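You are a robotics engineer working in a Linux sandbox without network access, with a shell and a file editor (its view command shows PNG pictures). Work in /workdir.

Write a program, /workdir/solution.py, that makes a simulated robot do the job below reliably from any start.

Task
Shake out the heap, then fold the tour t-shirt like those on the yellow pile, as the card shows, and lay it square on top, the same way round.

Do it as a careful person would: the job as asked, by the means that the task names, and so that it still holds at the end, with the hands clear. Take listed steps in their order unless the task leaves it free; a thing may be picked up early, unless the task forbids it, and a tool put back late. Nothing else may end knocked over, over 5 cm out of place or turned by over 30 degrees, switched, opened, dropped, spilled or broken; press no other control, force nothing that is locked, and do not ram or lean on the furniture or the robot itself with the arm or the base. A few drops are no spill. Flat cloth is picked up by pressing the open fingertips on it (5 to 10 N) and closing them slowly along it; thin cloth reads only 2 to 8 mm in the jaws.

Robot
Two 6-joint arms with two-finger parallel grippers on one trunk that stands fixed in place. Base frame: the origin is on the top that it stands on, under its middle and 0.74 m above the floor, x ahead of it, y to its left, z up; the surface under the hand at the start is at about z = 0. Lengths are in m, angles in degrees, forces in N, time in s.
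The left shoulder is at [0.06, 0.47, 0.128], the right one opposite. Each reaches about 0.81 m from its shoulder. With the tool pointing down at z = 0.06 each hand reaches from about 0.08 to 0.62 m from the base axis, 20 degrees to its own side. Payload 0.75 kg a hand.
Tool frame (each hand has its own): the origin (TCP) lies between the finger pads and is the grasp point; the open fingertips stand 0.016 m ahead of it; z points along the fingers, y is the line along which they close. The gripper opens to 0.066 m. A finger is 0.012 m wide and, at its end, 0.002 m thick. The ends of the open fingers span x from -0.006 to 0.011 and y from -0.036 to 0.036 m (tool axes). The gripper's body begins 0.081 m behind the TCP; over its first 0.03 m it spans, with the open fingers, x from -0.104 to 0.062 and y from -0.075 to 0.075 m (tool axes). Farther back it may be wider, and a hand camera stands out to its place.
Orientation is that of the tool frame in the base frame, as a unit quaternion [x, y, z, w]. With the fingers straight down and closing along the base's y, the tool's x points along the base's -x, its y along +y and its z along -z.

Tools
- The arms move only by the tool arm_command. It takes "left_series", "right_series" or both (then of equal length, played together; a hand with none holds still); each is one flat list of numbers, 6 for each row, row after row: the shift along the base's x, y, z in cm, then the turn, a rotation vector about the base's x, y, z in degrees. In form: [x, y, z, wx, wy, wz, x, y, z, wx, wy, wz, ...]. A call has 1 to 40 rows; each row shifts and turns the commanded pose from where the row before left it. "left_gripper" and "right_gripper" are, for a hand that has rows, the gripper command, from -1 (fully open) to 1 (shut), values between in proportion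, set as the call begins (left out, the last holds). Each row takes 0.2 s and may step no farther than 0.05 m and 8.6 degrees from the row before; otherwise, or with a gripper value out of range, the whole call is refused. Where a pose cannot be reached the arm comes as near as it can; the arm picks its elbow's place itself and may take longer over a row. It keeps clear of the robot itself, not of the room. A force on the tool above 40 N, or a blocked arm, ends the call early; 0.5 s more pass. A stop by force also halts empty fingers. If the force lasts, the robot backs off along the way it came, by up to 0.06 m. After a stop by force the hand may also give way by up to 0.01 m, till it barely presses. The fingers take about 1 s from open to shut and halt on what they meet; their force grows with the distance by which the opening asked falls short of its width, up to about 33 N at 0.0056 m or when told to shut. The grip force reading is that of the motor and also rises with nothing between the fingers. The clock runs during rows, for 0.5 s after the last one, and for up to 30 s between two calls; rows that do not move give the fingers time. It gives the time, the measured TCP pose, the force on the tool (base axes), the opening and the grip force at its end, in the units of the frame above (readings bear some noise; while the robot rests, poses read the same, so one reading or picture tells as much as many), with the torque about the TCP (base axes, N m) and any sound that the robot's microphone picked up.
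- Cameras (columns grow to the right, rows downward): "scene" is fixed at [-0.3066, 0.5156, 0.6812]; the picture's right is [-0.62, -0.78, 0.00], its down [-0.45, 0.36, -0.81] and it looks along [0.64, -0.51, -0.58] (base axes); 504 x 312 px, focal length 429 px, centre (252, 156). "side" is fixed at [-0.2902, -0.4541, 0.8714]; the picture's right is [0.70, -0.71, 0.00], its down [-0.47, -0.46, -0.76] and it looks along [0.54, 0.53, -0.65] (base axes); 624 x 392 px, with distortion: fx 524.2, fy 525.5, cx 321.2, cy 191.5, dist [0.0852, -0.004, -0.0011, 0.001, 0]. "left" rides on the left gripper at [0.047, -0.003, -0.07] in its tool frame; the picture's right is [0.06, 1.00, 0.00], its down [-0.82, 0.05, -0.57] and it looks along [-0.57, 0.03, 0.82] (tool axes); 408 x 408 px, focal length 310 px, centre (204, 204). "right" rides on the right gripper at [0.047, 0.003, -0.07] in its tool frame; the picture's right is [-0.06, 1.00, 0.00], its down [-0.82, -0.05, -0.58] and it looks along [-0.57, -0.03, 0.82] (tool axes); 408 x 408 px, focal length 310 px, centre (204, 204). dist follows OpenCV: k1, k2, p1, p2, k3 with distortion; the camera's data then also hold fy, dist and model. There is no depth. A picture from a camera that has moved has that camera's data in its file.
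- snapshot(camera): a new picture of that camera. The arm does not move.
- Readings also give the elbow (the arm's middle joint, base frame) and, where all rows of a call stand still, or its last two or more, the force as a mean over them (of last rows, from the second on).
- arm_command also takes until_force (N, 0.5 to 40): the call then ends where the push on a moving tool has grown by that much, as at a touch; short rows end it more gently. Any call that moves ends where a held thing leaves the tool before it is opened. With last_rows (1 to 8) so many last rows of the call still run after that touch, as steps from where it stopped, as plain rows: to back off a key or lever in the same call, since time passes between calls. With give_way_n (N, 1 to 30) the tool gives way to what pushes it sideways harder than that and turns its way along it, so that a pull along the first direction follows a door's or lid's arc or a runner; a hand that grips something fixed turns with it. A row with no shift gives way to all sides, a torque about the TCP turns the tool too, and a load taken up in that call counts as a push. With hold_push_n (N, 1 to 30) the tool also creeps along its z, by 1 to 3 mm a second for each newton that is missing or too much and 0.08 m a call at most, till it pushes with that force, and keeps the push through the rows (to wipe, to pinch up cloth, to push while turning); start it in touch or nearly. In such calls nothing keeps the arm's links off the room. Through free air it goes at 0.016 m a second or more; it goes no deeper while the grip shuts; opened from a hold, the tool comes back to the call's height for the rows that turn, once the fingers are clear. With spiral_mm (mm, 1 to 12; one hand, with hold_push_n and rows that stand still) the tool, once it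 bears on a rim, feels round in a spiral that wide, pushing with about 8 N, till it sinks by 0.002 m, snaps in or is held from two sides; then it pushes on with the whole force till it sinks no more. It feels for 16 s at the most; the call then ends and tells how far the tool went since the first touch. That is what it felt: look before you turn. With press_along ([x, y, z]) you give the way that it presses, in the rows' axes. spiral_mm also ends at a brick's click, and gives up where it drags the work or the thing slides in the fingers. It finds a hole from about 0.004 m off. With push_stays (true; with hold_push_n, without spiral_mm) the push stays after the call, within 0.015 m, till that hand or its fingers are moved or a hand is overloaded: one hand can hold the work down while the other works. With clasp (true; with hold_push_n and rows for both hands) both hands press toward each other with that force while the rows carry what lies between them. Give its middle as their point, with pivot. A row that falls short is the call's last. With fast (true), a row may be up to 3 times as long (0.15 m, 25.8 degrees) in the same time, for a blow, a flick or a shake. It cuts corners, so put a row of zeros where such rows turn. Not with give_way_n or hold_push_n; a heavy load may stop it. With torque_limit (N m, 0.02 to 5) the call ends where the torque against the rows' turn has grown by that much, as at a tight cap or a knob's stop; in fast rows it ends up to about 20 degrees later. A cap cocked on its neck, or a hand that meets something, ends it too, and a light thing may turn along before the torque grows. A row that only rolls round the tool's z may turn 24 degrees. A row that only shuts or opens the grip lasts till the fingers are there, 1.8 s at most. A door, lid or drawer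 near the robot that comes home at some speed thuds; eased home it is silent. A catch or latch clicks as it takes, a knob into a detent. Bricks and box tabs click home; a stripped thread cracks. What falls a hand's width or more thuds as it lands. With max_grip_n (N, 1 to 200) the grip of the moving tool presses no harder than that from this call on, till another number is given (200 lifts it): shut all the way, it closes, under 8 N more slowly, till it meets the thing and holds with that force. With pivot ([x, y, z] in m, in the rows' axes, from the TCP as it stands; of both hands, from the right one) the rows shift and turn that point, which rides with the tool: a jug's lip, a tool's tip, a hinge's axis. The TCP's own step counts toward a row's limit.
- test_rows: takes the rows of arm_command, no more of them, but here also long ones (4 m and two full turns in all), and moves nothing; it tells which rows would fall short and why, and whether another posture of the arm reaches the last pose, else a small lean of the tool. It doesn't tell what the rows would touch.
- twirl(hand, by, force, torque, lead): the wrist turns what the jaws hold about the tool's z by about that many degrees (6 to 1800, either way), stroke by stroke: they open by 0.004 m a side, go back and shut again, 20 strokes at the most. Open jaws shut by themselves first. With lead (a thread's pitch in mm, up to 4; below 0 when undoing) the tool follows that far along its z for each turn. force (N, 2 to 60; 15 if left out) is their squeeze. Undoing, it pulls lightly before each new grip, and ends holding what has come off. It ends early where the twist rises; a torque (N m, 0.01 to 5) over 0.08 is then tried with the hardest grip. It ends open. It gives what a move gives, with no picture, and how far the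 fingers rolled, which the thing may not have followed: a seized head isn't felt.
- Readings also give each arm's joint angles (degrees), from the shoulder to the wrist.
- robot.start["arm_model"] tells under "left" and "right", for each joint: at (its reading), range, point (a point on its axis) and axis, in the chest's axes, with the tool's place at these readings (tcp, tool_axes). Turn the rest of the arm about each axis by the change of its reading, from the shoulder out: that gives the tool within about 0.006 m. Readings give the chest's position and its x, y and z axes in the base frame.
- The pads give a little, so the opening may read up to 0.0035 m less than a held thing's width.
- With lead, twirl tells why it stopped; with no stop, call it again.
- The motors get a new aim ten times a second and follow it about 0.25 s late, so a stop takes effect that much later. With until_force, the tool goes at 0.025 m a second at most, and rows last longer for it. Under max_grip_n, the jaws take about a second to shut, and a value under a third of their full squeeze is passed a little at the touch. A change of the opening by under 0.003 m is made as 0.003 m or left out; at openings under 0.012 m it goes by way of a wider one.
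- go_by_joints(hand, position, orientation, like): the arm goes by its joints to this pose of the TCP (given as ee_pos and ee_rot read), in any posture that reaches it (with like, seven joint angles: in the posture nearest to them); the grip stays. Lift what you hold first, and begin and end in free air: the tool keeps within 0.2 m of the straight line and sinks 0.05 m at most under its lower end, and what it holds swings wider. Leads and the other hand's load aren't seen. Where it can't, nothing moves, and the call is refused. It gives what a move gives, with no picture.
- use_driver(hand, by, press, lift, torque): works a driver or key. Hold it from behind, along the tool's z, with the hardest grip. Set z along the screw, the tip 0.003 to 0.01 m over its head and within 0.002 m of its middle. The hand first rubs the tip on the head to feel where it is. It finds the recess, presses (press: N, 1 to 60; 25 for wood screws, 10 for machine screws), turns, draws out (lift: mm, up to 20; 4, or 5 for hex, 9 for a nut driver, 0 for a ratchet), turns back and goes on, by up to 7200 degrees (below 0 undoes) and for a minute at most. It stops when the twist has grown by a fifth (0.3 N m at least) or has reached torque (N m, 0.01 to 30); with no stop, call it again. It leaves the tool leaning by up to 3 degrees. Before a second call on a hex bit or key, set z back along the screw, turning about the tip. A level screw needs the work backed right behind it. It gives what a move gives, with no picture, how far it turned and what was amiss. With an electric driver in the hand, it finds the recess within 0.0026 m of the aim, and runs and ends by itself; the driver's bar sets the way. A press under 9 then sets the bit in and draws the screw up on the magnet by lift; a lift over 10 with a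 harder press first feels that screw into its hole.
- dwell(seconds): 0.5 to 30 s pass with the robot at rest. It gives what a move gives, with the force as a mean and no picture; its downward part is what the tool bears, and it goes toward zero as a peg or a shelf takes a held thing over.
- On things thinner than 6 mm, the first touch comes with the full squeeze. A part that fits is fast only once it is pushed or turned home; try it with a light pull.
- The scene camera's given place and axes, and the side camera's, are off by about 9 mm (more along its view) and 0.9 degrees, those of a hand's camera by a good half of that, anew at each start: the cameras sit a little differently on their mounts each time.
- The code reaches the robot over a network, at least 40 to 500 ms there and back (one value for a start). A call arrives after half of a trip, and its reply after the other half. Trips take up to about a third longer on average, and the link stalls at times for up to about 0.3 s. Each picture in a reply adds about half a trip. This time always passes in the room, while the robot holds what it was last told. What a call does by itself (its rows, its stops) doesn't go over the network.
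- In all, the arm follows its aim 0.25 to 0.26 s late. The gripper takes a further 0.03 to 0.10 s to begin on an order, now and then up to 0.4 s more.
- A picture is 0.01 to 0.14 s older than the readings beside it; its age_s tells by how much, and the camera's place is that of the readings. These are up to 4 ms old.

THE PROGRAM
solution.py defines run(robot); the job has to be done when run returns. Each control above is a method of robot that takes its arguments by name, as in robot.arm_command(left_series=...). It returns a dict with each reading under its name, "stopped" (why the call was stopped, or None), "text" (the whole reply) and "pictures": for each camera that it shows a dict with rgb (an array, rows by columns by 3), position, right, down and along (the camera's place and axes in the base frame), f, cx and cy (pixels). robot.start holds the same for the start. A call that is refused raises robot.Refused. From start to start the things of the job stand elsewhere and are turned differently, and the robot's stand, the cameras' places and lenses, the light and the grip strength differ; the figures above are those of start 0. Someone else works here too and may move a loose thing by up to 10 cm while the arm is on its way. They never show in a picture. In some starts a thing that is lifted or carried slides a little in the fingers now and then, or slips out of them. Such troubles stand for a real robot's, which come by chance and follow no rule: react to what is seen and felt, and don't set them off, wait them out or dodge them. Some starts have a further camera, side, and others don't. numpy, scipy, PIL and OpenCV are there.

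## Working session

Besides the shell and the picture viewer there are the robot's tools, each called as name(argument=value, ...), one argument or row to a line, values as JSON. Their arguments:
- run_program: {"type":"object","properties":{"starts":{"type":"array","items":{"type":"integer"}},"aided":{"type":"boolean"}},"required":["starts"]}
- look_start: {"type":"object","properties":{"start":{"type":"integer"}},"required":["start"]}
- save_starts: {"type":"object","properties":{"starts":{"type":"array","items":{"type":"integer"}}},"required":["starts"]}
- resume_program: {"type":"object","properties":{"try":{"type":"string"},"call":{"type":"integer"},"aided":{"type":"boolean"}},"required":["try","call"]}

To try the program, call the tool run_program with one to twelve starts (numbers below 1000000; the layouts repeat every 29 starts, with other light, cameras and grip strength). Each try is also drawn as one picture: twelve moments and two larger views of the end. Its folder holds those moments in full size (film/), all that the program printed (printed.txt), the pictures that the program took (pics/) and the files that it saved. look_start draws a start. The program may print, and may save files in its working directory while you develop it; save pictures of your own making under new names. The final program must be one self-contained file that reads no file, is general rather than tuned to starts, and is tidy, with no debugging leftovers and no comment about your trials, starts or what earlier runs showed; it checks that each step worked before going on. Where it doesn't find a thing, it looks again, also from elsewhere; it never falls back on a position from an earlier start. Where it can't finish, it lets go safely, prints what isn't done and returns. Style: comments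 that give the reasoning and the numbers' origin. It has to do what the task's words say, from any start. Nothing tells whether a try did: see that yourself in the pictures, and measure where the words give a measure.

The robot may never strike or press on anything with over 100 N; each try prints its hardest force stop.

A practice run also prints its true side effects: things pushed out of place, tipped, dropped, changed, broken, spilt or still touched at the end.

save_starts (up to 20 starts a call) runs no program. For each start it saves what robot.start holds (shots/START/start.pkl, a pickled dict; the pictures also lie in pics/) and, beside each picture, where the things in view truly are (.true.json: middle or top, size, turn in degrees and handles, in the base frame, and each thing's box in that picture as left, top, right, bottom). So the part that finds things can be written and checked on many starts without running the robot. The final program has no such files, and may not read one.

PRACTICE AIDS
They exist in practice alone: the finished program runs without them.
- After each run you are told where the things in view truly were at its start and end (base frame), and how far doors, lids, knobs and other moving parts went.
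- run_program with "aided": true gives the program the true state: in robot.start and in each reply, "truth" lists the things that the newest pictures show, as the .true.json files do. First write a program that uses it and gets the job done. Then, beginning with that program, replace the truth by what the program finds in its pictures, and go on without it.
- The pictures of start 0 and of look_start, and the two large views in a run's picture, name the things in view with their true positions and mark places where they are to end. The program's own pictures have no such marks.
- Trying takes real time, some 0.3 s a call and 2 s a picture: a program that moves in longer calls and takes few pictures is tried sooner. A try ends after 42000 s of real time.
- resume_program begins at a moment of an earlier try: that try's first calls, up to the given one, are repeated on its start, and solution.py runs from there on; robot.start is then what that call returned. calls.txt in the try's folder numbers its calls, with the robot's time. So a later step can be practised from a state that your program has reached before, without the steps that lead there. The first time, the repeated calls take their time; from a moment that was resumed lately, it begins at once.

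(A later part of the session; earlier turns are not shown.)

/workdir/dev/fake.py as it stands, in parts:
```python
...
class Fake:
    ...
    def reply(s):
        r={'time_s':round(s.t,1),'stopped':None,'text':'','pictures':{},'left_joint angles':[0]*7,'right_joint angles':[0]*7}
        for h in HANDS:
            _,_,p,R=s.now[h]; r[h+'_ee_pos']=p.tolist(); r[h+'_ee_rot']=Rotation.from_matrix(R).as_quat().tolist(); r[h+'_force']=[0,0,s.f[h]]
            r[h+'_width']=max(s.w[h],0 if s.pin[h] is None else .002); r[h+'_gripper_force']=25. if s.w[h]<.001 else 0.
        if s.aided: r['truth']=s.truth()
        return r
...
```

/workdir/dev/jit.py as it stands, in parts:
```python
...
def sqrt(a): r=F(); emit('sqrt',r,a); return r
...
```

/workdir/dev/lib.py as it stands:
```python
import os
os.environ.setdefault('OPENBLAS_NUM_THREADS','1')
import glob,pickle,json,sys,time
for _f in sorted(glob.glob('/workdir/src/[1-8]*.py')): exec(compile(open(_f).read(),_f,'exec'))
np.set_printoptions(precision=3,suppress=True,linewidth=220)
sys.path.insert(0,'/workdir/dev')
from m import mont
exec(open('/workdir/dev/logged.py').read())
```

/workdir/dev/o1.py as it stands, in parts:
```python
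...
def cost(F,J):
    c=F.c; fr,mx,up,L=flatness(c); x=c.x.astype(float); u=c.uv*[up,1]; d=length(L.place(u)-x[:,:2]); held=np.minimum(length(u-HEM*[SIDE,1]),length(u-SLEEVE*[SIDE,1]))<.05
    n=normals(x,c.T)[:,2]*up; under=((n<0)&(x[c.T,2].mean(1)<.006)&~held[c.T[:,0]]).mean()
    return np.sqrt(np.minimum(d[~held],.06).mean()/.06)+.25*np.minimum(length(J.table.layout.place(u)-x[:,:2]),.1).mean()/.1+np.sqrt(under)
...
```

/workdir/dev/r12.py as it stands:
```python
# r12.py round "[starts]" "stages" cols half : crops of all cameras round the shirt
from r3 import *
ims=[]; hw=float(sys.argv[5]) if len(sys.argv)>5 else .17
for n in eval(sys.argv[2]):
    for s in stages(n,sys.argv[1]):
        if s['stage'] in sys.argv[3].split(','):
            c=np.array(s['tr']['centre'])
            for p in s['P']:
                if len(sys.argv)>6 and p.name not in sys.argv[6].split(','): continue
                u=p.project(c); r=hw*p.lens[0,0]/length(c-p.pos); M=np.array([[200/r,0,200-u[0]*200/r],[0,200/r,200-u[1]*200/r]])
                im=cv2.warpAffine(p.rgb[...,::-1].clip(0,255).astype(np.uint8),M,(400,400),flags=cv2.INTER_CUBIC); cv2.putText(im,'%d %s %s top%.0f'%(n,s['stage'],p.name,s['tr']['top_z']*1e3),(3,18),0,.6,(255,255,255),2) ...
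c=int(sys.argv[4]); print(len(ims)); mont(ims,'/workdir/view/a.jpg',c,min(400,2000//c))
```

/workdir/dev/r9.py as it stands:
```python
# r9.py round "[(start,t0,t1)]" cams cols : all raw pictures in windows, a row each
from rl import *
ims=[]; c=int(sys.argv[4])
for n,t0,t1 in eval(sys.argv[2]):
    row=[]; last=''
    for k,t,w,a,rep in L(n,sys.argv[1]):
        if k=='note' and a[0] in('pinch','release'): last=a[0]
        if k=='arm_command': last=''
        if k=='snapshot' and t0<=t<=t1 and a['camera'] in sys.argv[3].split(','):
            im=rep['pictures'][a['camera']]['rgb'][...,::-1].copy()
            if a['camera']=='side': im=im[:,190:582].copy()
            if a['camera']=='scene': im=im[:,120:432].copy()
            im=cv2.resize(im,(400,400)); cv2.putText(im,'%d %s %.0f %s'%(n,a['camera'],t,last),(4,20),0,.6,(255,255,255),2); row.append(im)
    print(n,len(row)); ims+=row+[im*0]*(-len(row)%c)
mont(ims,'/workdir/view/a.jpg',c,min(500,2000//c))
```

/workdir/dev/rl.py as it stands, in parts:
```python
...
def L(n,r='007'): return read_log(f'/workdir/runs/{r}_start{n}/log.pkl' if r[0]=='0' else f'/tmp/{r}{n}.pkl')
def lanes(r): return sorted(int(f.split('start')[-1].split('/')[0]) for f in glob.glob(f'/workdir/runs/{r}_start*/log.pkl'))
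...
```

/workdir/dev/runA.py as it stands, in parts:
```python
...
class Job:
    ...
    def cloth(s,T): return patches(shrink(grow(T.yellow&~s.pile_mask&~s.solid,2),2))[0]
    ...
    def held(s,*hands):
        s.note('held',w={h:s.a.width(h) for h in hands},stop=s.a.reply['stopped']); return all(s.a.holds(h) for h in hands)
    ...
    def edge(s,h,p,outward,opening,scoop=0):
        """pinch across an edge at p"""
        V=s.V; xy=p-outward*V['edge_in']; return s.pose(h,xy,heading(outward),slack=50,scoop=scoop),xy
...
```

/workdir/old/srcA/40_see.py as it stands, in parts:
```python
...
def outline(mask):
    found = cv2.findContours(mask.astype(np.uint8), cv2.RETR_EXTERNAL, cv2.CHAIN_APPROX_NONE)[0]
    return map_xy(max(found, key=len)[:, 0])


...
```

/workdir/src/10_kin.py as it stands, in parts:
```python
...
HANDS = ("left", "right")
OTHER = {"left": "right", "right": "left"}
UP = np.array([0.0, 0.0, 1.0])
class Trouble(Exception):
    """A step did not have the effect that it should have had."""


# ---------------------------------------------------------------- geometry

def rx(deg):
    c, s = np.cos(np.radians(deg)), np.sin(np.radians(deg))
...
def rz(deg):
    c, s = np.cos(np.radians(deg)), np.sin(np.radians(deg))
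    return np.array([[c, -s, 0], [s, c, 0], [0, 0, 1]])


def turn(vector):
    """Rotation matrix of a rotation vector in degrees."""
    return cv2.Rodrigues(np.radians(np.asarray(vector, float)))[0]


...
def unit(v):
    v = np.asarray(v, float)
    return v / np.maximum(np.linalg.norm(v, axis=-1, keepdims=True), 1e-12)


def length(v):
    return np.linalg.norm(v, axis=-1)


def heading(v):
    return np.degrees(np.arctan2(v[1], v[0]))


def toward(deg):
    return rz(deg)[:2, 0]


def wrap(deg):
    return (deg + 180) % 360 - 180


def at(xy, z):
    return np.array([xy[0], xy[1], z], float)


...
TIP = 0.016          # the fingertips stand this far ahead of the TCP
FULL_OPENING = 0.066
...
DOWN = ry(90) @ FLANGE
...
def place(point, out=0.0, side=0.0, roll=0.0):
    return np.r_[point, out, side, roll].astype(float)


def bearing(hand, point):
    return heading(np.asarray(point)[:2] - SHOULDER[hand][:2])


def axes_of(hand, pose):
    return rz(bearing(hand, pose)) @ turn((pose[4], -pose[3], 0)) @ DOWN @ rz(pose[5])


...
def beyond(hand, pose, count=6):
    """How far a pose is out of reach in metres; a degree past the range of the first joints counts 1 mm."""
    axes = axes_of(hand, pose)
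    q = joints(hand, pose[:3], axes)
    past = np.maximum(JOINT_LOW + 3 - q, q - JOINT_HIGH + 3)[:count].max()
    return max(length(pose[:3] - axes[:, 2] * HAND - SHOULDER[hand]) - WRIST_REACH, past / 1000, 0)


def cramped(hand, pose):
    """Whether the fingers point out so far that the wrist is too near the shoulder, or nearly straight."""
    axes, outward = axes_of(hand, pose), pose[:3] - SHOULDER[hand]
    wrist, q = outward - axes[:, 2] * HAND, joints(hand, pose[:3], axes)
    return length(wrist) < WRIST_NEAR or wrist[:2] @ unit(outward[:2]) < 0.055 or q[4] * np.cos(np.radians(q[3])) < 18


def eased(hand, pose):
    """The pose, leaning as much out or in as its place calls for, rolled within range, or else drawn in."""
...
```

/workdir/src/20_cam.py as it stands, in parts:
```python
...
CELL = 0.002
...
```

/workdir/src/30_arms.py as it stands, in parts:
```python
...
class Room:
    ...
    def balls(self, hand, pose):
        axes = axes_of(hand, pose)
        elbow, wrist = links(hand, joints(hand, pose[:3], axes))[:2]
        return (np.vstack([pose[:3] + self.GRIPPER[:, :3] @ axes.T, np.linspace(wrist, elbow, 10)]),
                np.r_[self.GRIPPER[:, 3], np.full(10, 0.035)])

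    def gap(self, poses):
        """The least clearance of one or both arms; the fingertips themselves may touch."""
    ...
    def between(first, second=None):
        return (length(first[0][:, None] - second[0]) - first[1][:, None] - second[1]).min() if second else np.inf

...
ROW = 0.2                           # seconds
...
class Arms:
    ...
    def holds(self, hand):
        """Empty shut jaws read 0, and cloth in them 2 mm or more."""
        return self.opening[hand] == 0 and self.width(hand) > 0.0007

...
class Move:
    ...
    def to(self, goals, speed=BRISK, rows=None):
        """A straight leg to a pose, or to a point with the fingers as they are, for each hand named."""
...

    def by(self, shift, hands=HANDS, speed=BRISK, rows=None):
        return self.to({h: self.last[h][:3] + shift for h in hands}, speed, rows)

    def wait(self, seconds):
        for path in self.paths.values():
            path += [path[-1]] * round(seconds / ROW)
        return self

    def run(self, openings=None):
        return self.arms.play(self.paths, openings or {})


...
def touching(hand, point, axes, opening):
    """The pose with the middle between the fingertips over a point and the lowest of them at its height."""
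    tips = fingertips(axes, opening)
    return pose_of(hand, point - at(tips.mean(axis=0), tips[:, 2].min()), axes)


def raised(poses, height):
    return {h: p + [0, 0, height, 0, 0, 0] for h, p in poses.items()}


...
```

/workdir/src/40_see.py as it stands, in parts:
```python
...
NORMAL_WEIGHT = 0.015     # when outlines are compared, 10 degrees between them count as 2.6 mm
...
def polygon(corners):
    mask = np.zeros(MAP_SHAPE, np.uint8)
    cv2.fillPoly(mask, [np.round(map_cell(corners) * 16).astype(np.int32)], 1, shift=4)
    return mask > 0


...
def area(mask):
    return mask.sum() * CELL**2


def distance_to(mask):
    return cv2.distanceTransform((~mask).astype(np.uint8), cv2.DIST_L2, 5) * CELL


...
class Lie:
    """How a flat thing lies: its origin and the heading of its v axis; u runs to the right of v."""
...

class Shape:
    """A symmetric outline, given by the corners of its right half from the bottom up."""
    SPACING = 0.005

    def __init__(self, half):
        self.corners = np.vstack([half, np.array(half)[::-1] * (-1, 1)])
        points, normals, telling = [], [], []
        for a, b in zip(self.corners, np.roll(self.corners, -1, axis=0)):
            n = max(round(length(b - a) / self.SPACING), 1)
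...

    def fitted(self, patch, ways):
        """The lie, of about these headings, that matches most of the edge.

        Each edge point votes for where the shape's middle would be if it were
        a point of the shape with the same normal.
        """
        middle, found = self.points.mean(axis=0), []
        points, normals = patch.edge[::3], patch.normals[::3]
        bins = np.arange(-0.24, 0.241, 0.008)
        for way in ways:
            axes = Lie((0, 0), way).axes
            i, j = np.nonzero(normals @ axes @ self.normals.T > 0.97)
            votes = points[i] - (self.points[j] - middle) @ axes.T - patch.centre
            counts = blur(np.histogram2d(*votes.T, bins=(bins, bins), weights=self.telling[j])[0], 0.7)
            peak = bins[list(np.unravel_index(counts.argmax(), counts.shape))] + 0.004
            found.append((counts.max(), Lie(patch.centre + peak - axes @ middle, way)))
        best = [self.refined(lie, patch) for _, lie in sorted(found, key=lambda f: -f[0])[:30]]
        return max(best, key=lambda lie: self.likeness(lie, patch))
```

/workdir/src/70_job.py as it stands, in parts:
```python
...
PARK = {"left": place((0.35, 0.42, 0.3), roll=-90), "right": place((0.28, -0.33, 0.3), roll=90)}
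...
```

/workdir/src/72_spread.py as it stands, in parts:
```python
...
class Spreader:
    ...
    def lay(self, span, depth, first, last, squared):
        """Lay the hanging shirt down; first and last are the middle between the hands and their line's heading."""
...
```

View /workdir/view/a.jpg

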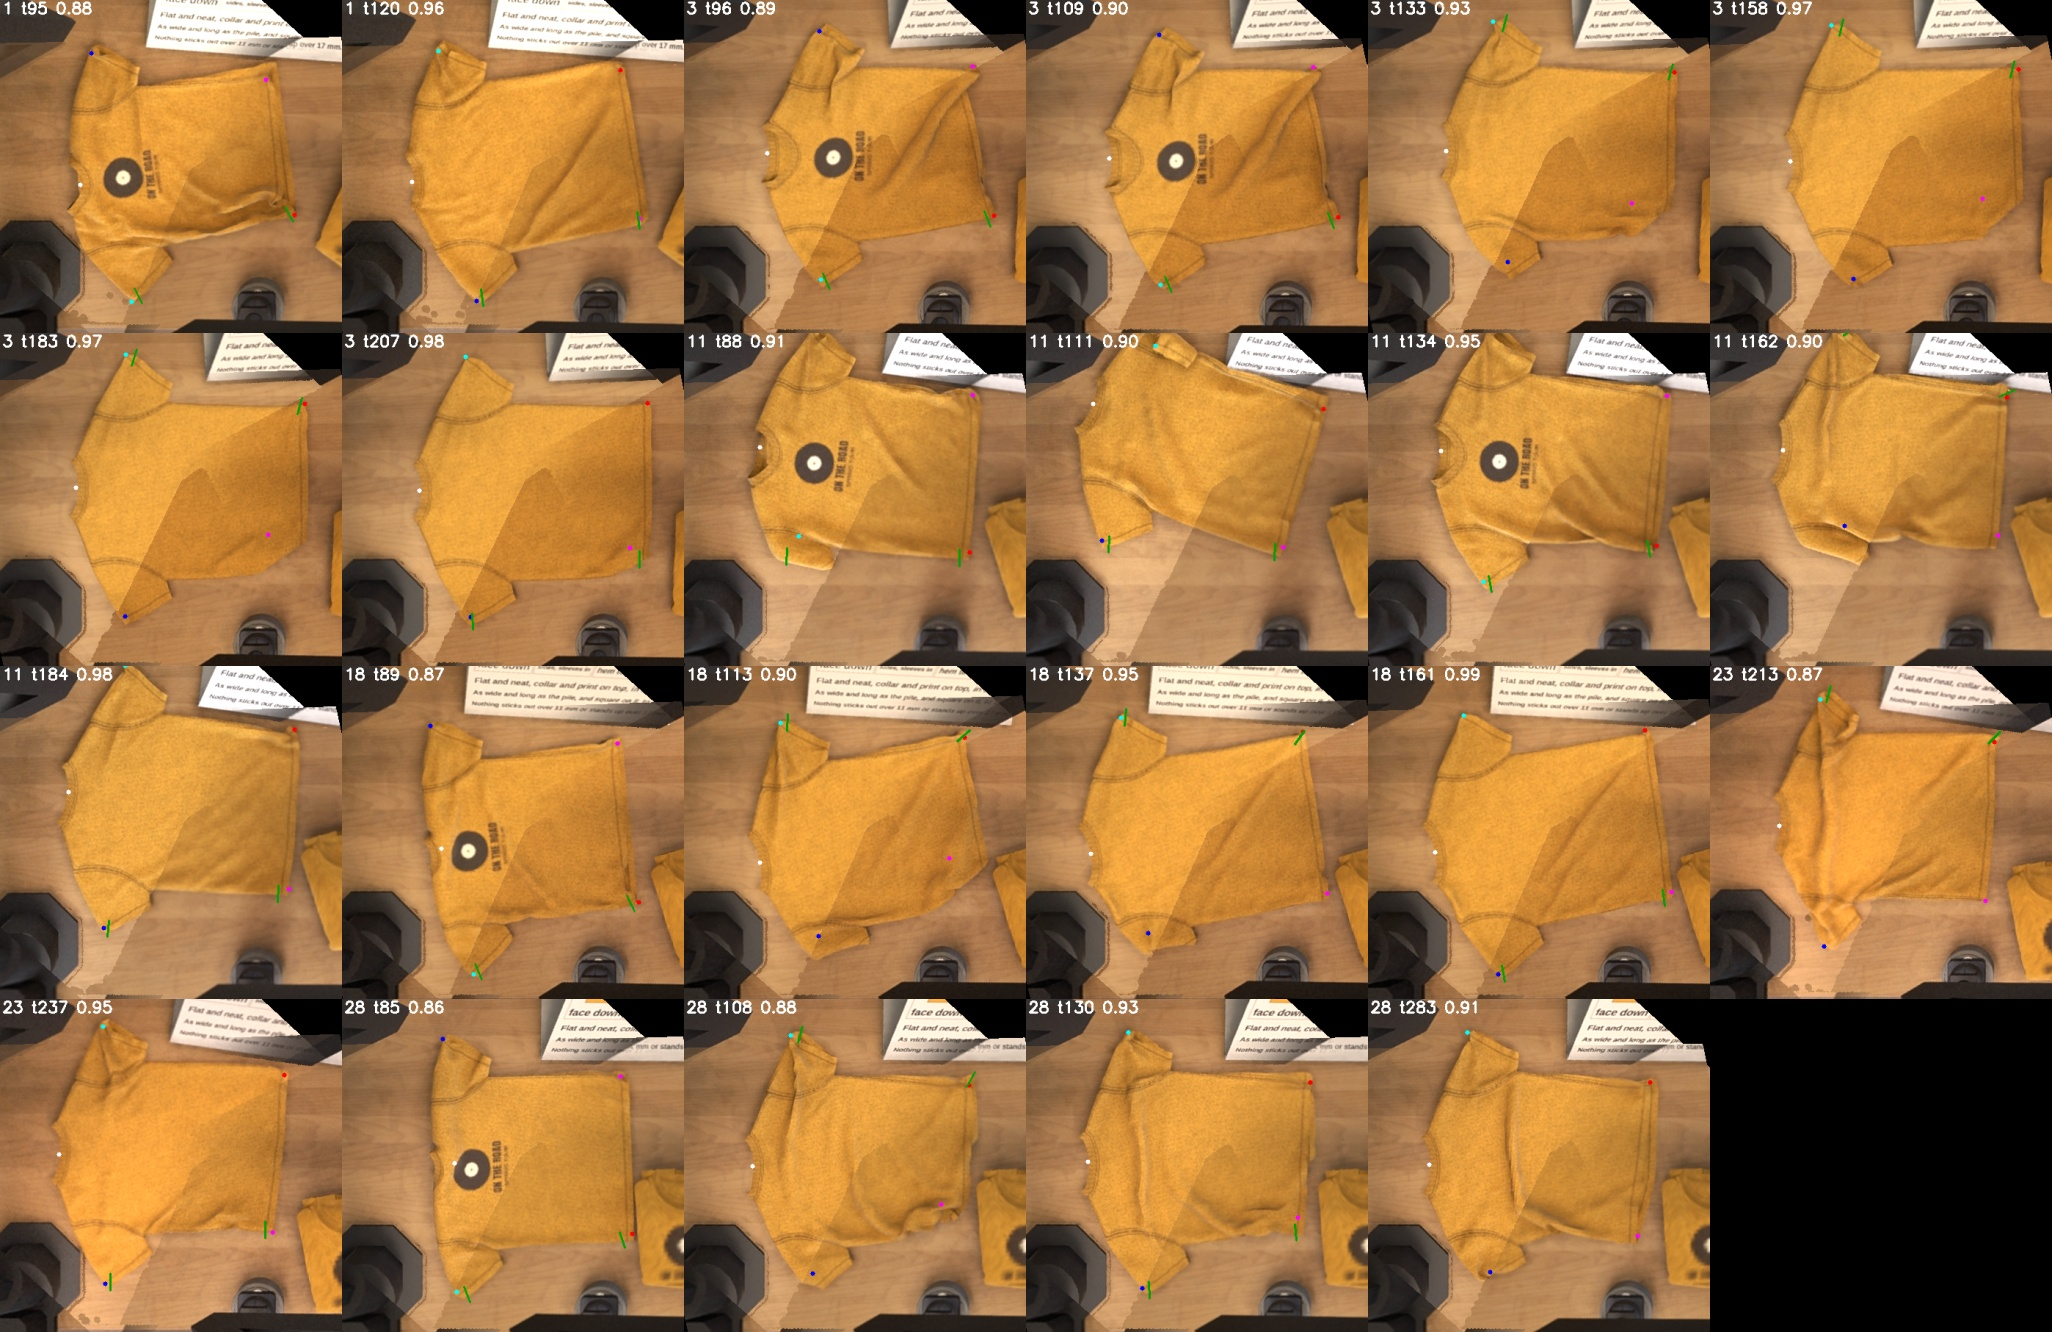

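```bash
cd /workdir; cp -r src src_C; cd dev; cat > q4.py <<'E'
# did the pile or card ever move in a run? and how far does the roll lag at the end of calls
from rl import *
for r in('007','009','010'):
  o=[]
  for n in lanes(r):
    P=[];C=[]
    for k,t,w,a,rep in L(n,r):
        if k!='note':
            for x in rep.get('truth') or []:
                if x['name'].startswith('folded') and x['centre'][2]>.02: P.append(x['centre'][:2])
                if x['name'].startswith('folding'): C.append(x['centre'][:2])
    o.append('%d:%.0f/%.0f'%(n,1e3*length(np.array(P)-P[0]).max(),1e3*length(np.array(C)-C[0]).max() if C else -1))
  print(r,*o)
for n in (3,23,28):
    G=L(n,'010'); t0=0
    for k,t,w,a,rep in G:
        if k=='arm_command':
            if rep['stopped']: print(n,rep['stopped'],'rows',len(a['left_series'])//6,'dt %.1f'%(t-t0),rep['left_joint angles'],np.reshape(a['left_series'],(-1,6))[[0,8,-6]].round(1))
        if k!='note': t0=t
E
python3 q4.py
```

```text
007 0:0/0 1:0/0 2:0/0 3:0/0 4:0/0 5:0/0 6:0/0 8:0/0 11:0/0 18:0/0 21:0/0 28:0/0
009 0:0/0 1:0/0 2:1/0 3:0/0 5:0/0 6:0/4 8:0/13 11:1/2 18:0/0 21:1/0 23:0/0 28:0/0
010 0:0/0 1:0/2 2:1/0 3:0/0 5:0/0 6:0/0 8:1/0 11:4/0 18:0/0 21:0/0 23:0/0 28:2/0
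3 stopped in row 20 (left hand): the arm was blocked (hand on the other arm); the commanded pose is now the measured one rows 22 dt 5.9 [66.8, 47.0, 0.0, 44.6, -5.2, 87.5, -102.1] [[ -0.6  -1.6  -1.5   6.1  -3.  -10.9]
 [ -0.6  -1.6  -1.5   4.   -3.3 -11.4]
 [ -1.3  -3.1  -3.    5.2  -3.6 -22.4]]
23 stopped in row 16 (left hand): the arm was blocked (hand on the other arm); the commanded pose is now the measured one rows 18 dt 4.9 [60.6, 43.5, 0.0, 48.0, -6.5, 90.3, -100.4] [[ -0.8  -2.6  -2.7  10.7  -6.2 -19.6]
 [ -0.8  -2.6  -2.7   5.4  -3.9 -21.1]
 [ -0.8  -2.7  -2.7   9.1   1.3 -20.8]]
28 stopped in row 14 (left hand): the arm was blocked (hand on the other arm); the commanded pose is now the measured one rows 16 dt 4.1 [56.6, 43.0, 0.0, 52.0, 2.6, 86.8, -76.7] [[ -0.9  -3.   -3.2  11.3  -5.4 -21.1]
 [ -1.   -3.   -3.2   3.2  -4.2 -22.4]
 [ -1.   -3.   -3.2  -0.5  -4.2 -22.2]]
```

```bash
cd /workdir; python3 - <<'E'
import re
def sub(f,a,b,n=1):
    s=open(f).read(); assert s.count(a)>=1,(f,a); open(f,'w').write(s.replace(a,b) if n==0 else s.replace(a,b,n))
sub('src/10_kin.py','''    """A step did not have the effect that it should have had."""
''','''    """A step did not have the effect that it should have had."""


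class Missed(Trouble):
    """A pinch did not take what it was meant to; the shirt still lies as it lay."""
''')
sub('src/30_arms.py','''    def by(self, shift''','''    def straight(self, goals, rows):
        """A leg to poses that are known to be in reach and clear, which are kept to exactly."""
        for hand, path in self.paths.items():
            path += list(np.linspace(path[-1], goals.get(hand, path[-1]), rows + 1)[1:])
        self.last.update(goals)
        return self

    def by(self, shift''')
s=open('src/40_see.py').read()
i=s.index('class Shape:')
s=s[:i]+'''class Outline:
    """Points of a flat thing's edge with their outward normals, in its own axes."""

    def __init__(self, points, normals):
        self.points, self.normals = np.array(points), np.array(normals)

    def misses(self, lie, patch):
        """For each point of the outline, how far the nearest edge point is, and which it is."""
        return patch.search.query(np.c_[lie.place(self.points), NORMAL_WEIGHT * self.normals @ lie.axes.T])

    def agreement(self, lie, patch):
        """For each point of the outline, from 0 to 1 how well the patch's edge follows it."""
        return np.exp(-(self.misses(lie, patch)[0] / 0.008)**2)

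    def refined(self, lie, patch, tolerances=(0.02, 0.014, 0.01, 0.01, 0.008, 0.008)):
        """The lie, moved step by step onto the parts of the edge that are near."""
        for tolerance in tolerances:
            miss, nearest = self.misses(lie, patch)
            weight = np.exp(-(miss / tolerance)**2)
            slopes = np.c_[self.normals, (self.points[:, ::-1] * (-1, 1) * self.normals).sum(axis=1)]
            off = ((lie.local(patch.edge[nearest]) - self.points) * self.normals).sum(axis=1)
            step = np.linalg.solve(slopes.T * weight @ slopes + np.diag([1, 1, 0.02]), slopes.T * weight @ off)
            lie = Lie(lie.place(step[:2]), lie.way + np.degrees(step[2]))
        return lie


class Shape(Outline):
    """A symmetric outline, given by the corners of its right half from the bottom up."""
    SPACING = 0.005

    def __init__(self, half):
        self.corners = np.vstack([half, np.array(half)[::-1] * (-1, 1)])
        points, normals, telling = [], [], []
        for a, b in zip(self.corners, np.roll(self.corners, -1, axis=0)):
            n = max(round(length(b - a) / self.SPACING), 1)
            points += [a + (b - a) * (k + 0.5) / n for k in range(n)]
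            normals += [unit((b - a)[::-1] * (1, -1))] * n
            telling += [min(np.sqrt(20 / n), 1)] * n      # any fold could pass for a long straight side
        super().__init__(points, normals)
        self.telling = np.array(telling)

    def matched(self, lie, patch, weights=1.0):
        """The length of outline that the patch's edge follows."""
        return (weights * self.agreement(lie, patch)).sum() * self.SPACING

    def likeness(self, lie, patch):
        """What speaks for a lie, less what speaks against it: a part folded over stays inside the outline."""
        outside = distance_to(polygon(lie.place(self.corners)))[patch.mask]
        return self.matched(lie, patch, self.telling) - 15 * area(outside > 0.012) - 1.5 * outside.max()

'''+s[s.index('    def fitted(self'):]+'''

class Oblong:
    """A folded shirt seen from above, measured along its own middle line; its origin is its lower end."""

    def __init__(self, patch, way):
        self.patch, self.lie = patch, Lie(patch.centre, way)
        for _ in range(3):
            u, v = self.lie.local(patch.points).T
            low, high = np.percentile(v, (0.3, 99.7))
            self.length = high - low + CELL
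            # The ends are left out: the corners of hem and shoulders are rounded or slant.
            self.stations = np.linspace(0.1, 0.9, 9) * (self.length - 0.04) + 0.02
            sides = np.array([np.percentile(u[abs(v - low - s) < 0.008], (0, 100)) for s in self.stations])
            slope, middle = np.polyfit(self.stations, sides.mean(axis=1), 1)
            self.lie = Lie(self.lie.place((middle, low - CELL / 2)), self.lie.way - np.degrees(np.arctan(slope)))
        self.widths = sides[:, 1] - sides[:, 0] + CELL

    def ends_at(self, across):
        """Where the cloth begins and ends along a line that lies so far from the middle line."""
        u, v = self.lie.local(self.patch.points).T
        near = abs(u - across)
        return np.percentile(v[near < near.min() + 0.008], (0, 100)) + (-CELL / 2, CELL / 2)
'''
open('src/40_see.py','w').write(s)
E
cat > src/60_hands.py <<'E'
# ---------------------------------------------------------------- pinching

PRESS = 0.003       # aiming this far under the table makes the soft joints press with 5 to 10 N
RELEASE = 0.03      # wider open, low fingers would drag the cloth apart
CORNER_GRIP, CORNER_OPENING = 0.024, 0.034


class Spot:
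    """A pinch: one fingertip lands on the cloth at inner, the other one the opening farther outward.

    The closing line may be skewed from that heading by the angles given, at a cost. The outer
    fingertip comes down to the height, and the inner one stays higher by the cloth's thickness.
    """

    def __init__(self, inner, outward, opening, skews, height=0.0, thickness=0.0):
        self.inner, self.outward, self.opening = np.asarray(inner, float), outward, opening
        self.skews, self.height, self.thickness = skews, height, thickness
        self.unroll = 0.0      # by how much the wrist will have to roll back afterwards

    def choices(self, room, hand):
        """Poses for the pinch with their cost, best first.

        Both fingertips have to bear, so the tool is free to lean about its closing line only.
        """
        found = []
        for skew in self.skews:
            middle = at(self.inner + toward(self.outward + skew) * self.opening / 2, self.height)
            tilt = turn(at(toward(self.outward + skew + 90), 0) * np.degrees(self.thickness / self.opening))
            for flip in (-90, 90):
                upright = tilt @ rz(self.outward + skew + flip) @ DOWN
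                for lean in range(-42, 43, 6):
                    pose = touching(hand, middle, turn(upright[:, 1] * lean) @ upright, self.opening)
                    reached = abs(pose[5]) < 166 and beyond(hand, pose) == 0 and not cramped(hand, pose)
                    if reached and room.gap({hand: pose}) > room.MARGIN:
                        later = abs(pose[5] + skew - self.unroll)
                        winding = 0.05 * (abs(pose[5]) + later) + max(later - 160, 0)
                        found.append((abs(skew) + lean**2 / 30 + winding, pose))
        return sorted(found, key=lambda f: f[0])


def edge_spot(point, outward, grip, thickness, height=0.0):
    """A pinch across a straight edge, which lifts all its plies as a small flap and leaves no lasting crease.

    One fingertip lands by grip inside the edge, the other one clear of it.
    """
    return Spot(point - toward(outward) * grip, outward, min(grip + 0.01, FULL_OPENING), range(-50, 51, 10),
                height, thickness)


def corner_spot(tip, pointing, line=None):
    """A pinch across the edge at a corner; at best square to the line to the other hand, if that is given."""
    outward = pointing if line is None else pointing + wrap(2 * (line + 90 - pointing)) / 2
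    skews = [s for s in range(-165, 166, 15) if abs(outward + s - pointing) <= 75]
    return Spot(tip - CORNER_GRIP * toward(pointing), outward, CORNER_OPENING, skews)


def bound_for(spots, ends):
    """Tell the spots of both hands where they will be carried to."""
    turned = wrap(heading(ends["left"] - ends["right"]) - heading(spots["left"].inner - spots["right"].inner))
    for hand, spot in spots.items():
        spot.unroll = turned - bearing(hand, ends[hand]) + bearing(hand, spot.inner)
    return spots


def pinch_poses(room, spots):
    """The best poses for one hand's spot or both hands' spots, or None if there are none."""
    options = [[(cost, h, pose, room.balls(h, pose)) for cost, pose in s.choices(room, h)] for h, s in spots.items()]
    for choice in sorted(itertools.product(*options), key=lambda c: sum(option[0] for option in c)):
        if room.between(*(option[3] for option in choice)) > room.MARGIN:
            return {hand: pose for _, hand, pose, _ in choice}
    return None


def backward_lean(hand, point, way, most):
    """The lean that points the fingers as far back from a heading as the arm reaches; leaning across it helps."""
    local = rz(bearing(hand, point))[:2, :2]
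    across = toward(way + 90) * np.sign(toward(way + 90) @ local[:, 0])
    leans = [side * across - back * toward(way) for back in range(most, -46, -5) for side in (0, ACROSS / 2, ACROSS)]
    return next((lean for lean in leans if beyond(hand, place(point + TIP * UP, *(lean @ local)), 3) == 0), leans[-1])


ACROSS = 30


class Hands:
    """Pinching cloth, carrying it and letting it go."""

    def __init__(self, arms):
        self.arms = arms
        self.pinched, self.held = {}, {}      # the poses and the fingertips' places at the last pinch

    def pinch(self, spots):
        """Press the open fingertips on the cloth and shut them; a hand with no spot keeps out of the way."""
        arms = self.arms
        poses = pinch_poses(arms.room, spots)
        if poses is None:
            raise Trouble("the cloth is out of reach")
        move, above = arms.move(), raised(poses, 0.09)
        if len(poses) == 2 and length(poses["left"][:2] - poses["right"][:2]) < 0.27:
            # A rolling wrist trails the rest of its arm, so the hands finish rolling well apart.
            move.to({h: p + np.r_[0.05 * unit(p[:2] - above[OTHER[h]][:2]), 0.03, 0, 0, 0] for h, p in above.items()})
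            move.wait(2 * ROW).to(above, rows=2)
        else:
            move.to({**{h: PARK[h] for h in HANDS if not arms.holds(h)}, **above})
        move.straight(raised(poses, 0.012), 2).straight(raised(poses, 0.001 - PRESS), 1).wait(ROW)
        if move.run({h: s.opening for h, s in spots.items()}):
            raise Missed("a hand met something on its way to the cloth")
        # The fingers need 0.3 s to begin and shut at their full opening a second; meanwhile they sink on.
        seconds = 0.3 + max(s.opening for s in spots.values()) / FULL_OPENING
        arms.move().straight(raised(poses, -PRESS - 0.0005), round(seconds / ROW)).run({h: 0 for h in spots})
        self.pinched = dict(arms.pose)
        self.held = {h: (p[:3] + TIP * axes_of(h, p)[:, 2])[:2] for h, p in self.pinched.items()}
        if not all(map(arms.holds, spots)):
            raise Missed("a pinch came up empty")

    def check(self, *hands):
        if self.arms.reply["stopped"] or not all(map(self.arms.holds, hands)):
            raise Trouble(self.arms.reply["stopped"] or "the cloth has slipped out")

    def skew(self, hand, line):
        """By how much the closing line at the pinch was off square to a heading."""
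        return wrap(2 * (heading(axes_of(hand, self.pinched[hand])[:, 1]) - line - 90)) / 2

    def carrying(self, hand, xy, z, turned=0.0, lean=(0.0, 0.0)):
        """The pose with the fingertips at xy and z, turned by so much since the pinch.

        lean is the way in which the fingers point, seen from above, times their angle from upright.
        """
        first = self.pinched[hand]
        roll = np.clip(first[5] + bearing(hand, xy) - bearing(hand, first) - turned, -165, 165)
        pose = eased(hand, place(at(xy, z + TIP), *(lean @ rz(bearing(hand, xy))[:2, :2]), roll))
        pose[:3] += TIP * (-UP - axes_of(hand, pose)[:, 2])
        return pose

    def pair(self, centre, way, span, z, tilt=0.0, leans=(0.0, 0.0), squared=1.0):
        """Poses for both hands, the left one lying toward way from the right one and higher by tilt.

        The share squared of the pinches' skew is rolled out, so that the jaws lie flat on hanging cloth.
        """
        line, half = heading(self.held["left"] - self.held["right"]), np.sqrt(span**2 - tilt**2) * toward(way) / 2
        return {h: self.carrying(h, centre + k * half, z + k * tilt / 2,
                                 wrap(way - line) - squared * self.skew(h, line), lean)
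                for h, k, lean in zip(HANDS, (1, -1), np.broadcast_to(leans, (2, 2)))}

    def let_go(self, hands=HANDS, sweep=None):
        """Open a little and draw the fingers back off the cloth; a sweep before that unrolls the flap they held."""
        arms = self.arms
        low = [h for h in hands if arms.pose[h][2] < 0.14 or arms.opening[h] == 0]
        if low:
            move = arms.move().wait(ROW)
            if sweep is not None:
                move.wait(ROW).by(sweep, low, rows=2)
            move.to({h: move.last[h][:3] - 0.05 * axes_of(h, arms.pose[h])[:, 2] for h in low}, rows=2)
            move.by(UP * 0.07, low, rows=1).run({h: max(arms.opening[h], RELEASE) for h in low})
E
cat > dev/prof.py <<'E'
from lib import *
exec(open('goC.py').read().split('LANES=')[0])
for k in('PD','PE','PF'): print(k,eval(k)['LAYING'].round(3).tolist(),eval(k)['LAY_TILT'])
E
cd dev; python3 prof.py; python3 r9.py 010 "[(8,160,215),(11,215,262)]" left,right,side 8
```

```text
PD [[0.0, 1.139], [0.0, 1.059], [0.0, 0.979], [0.0, 0.9], [0.0, 0.82], [0.083, 0.756], [0.167, 0.691], [0.25, 0.626], [0.333, 0.562], [0.417, 0.497], [0.5, 0.433], [0.583, 0.376], [0.667, 0.319], [0.75, 0.262], [0.833, 0.205], [0.917, 0.148], [1.0, 0.091], [1.0, 0.025]] 0.1
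PE [[0.0, 1.207], [0.0, 1.093], [0.0, 0.979], [0.0, 0.866], [0.0, 0.752], [0.083, 0.695], [0.167, 0.638], [0.25, 0.581], [0.333, 0.524], [0.417, 0.467], [0.5, 0.41], [0.583, 0.357], [0.667, 0.304], [0.75, 0.251], [0.833, 0.197], [0.917, 0.144], [1.0, 0.091], [1.0, 0.025]] 0.03
PF [[0.0, 1.162], [0.0, 1.065], [0.0, 0.968], [0.0, 0.871], [0.0, 0.774], [0.083, 0.714], [0.167, 0.653], [0.25, 0.592], [0.333, 0.532], [0.417, 0.471], [0.5, 0.41], [0.583, 0.357], [0.667, 0.304], [0.75, 0.251], [0.833, 0.197], [0.917, 0.144], [1.0, 0.091], [1.0, 0.025]] 0.07
8 19
11 18
```

View /workdir/view/a.jpg

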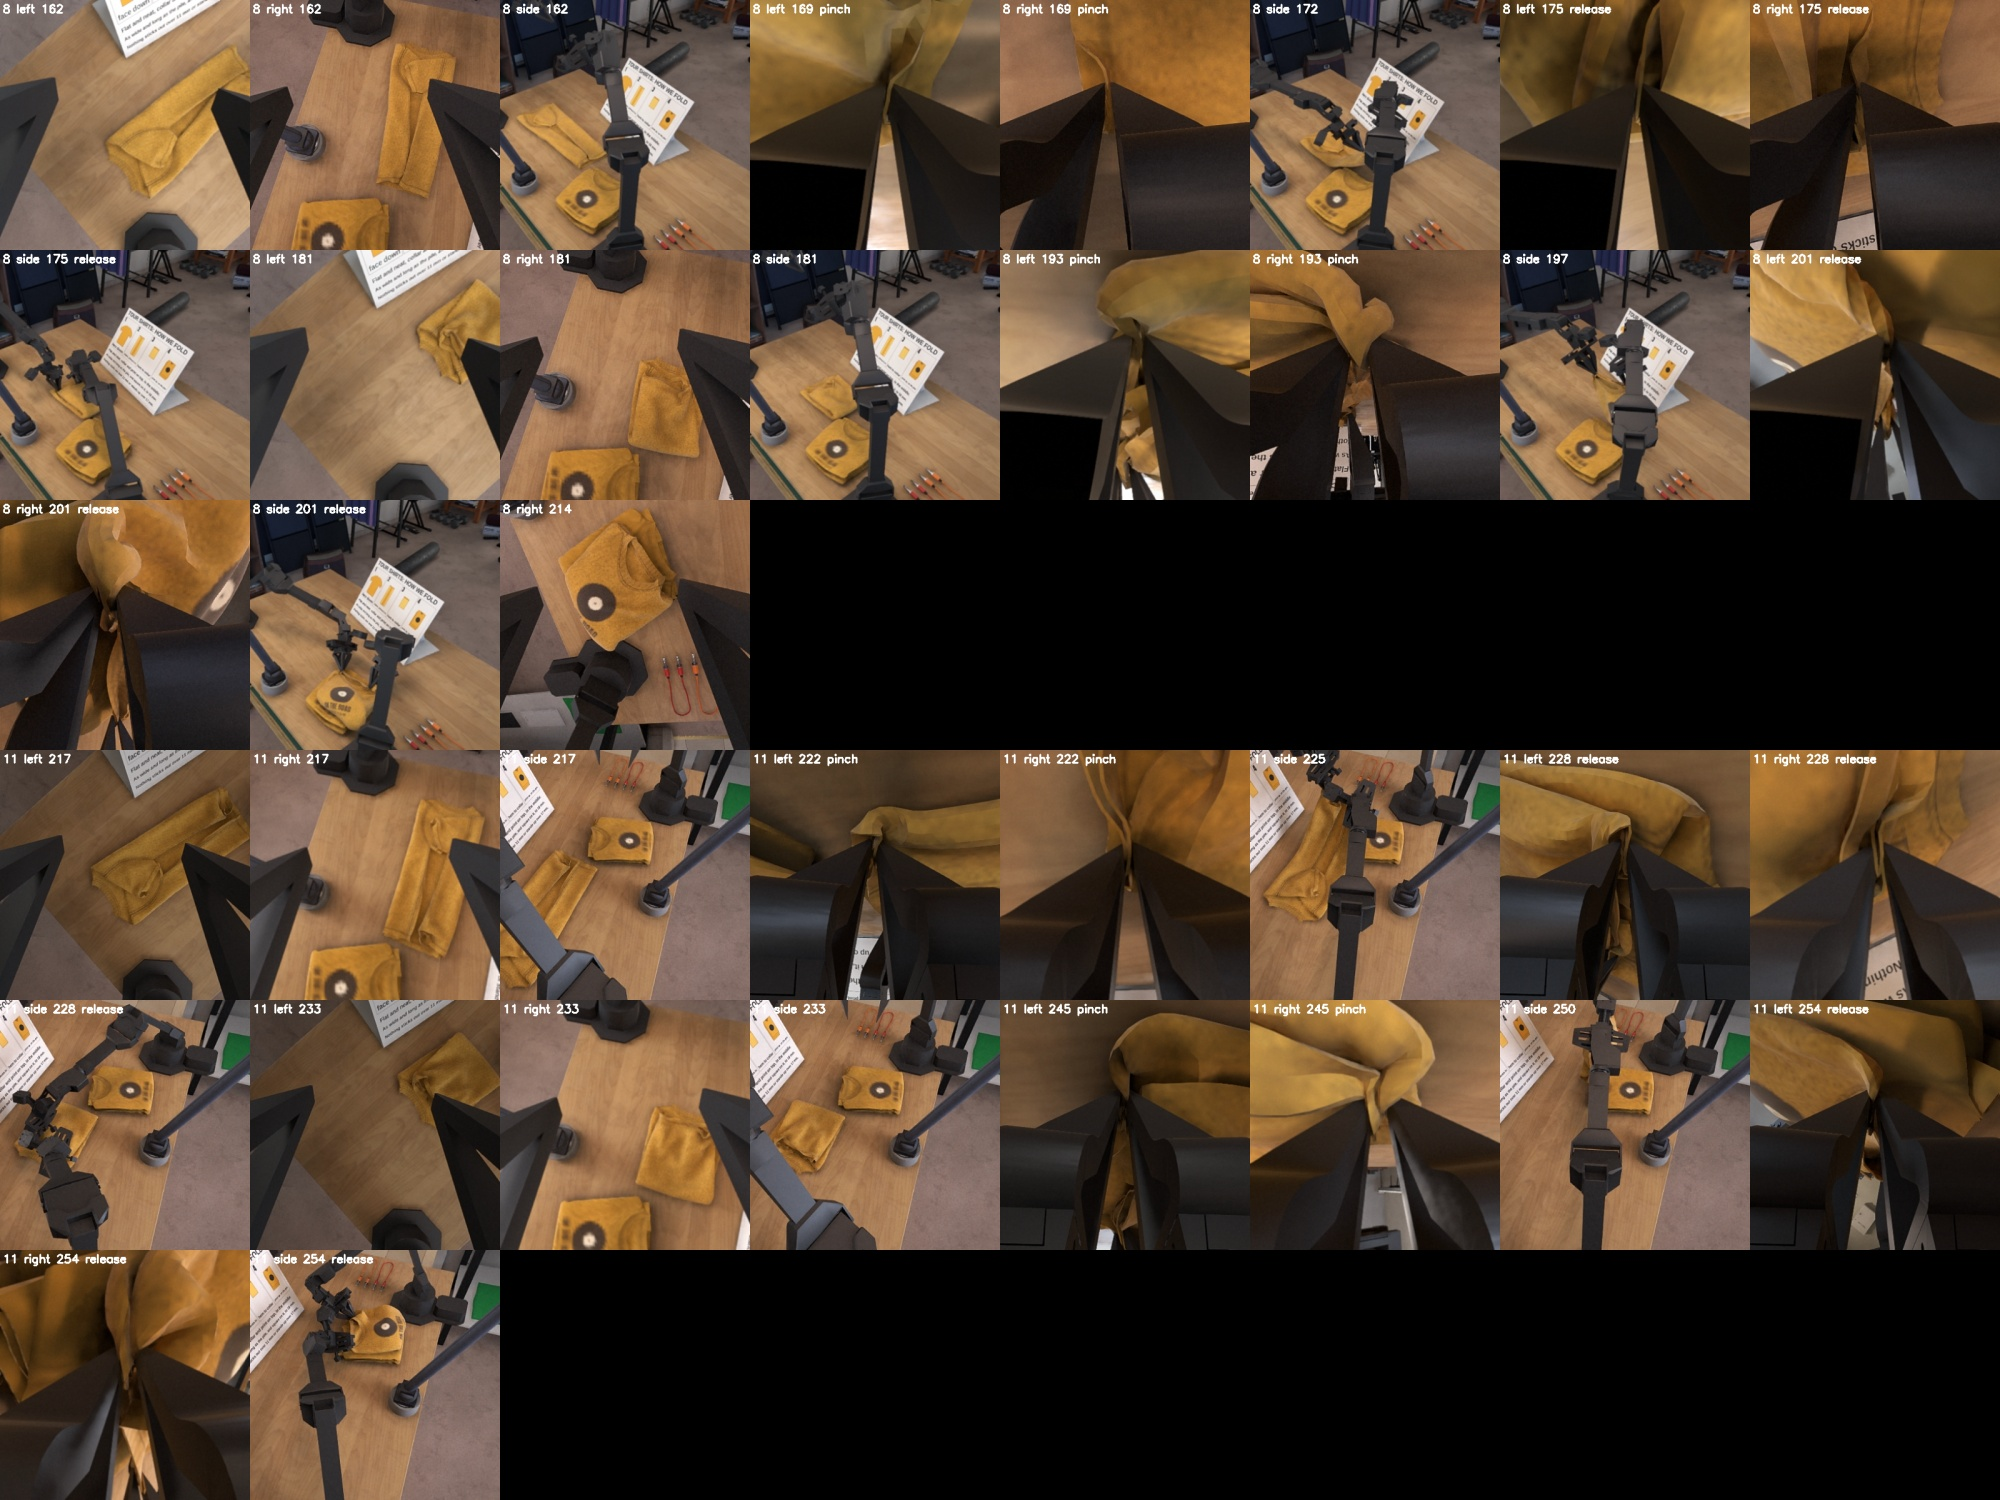

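```bash
cd /workdir/dev; python3 r12.py 010 "[1,2,8,11]" drag 4 .3
```

```text
8
```

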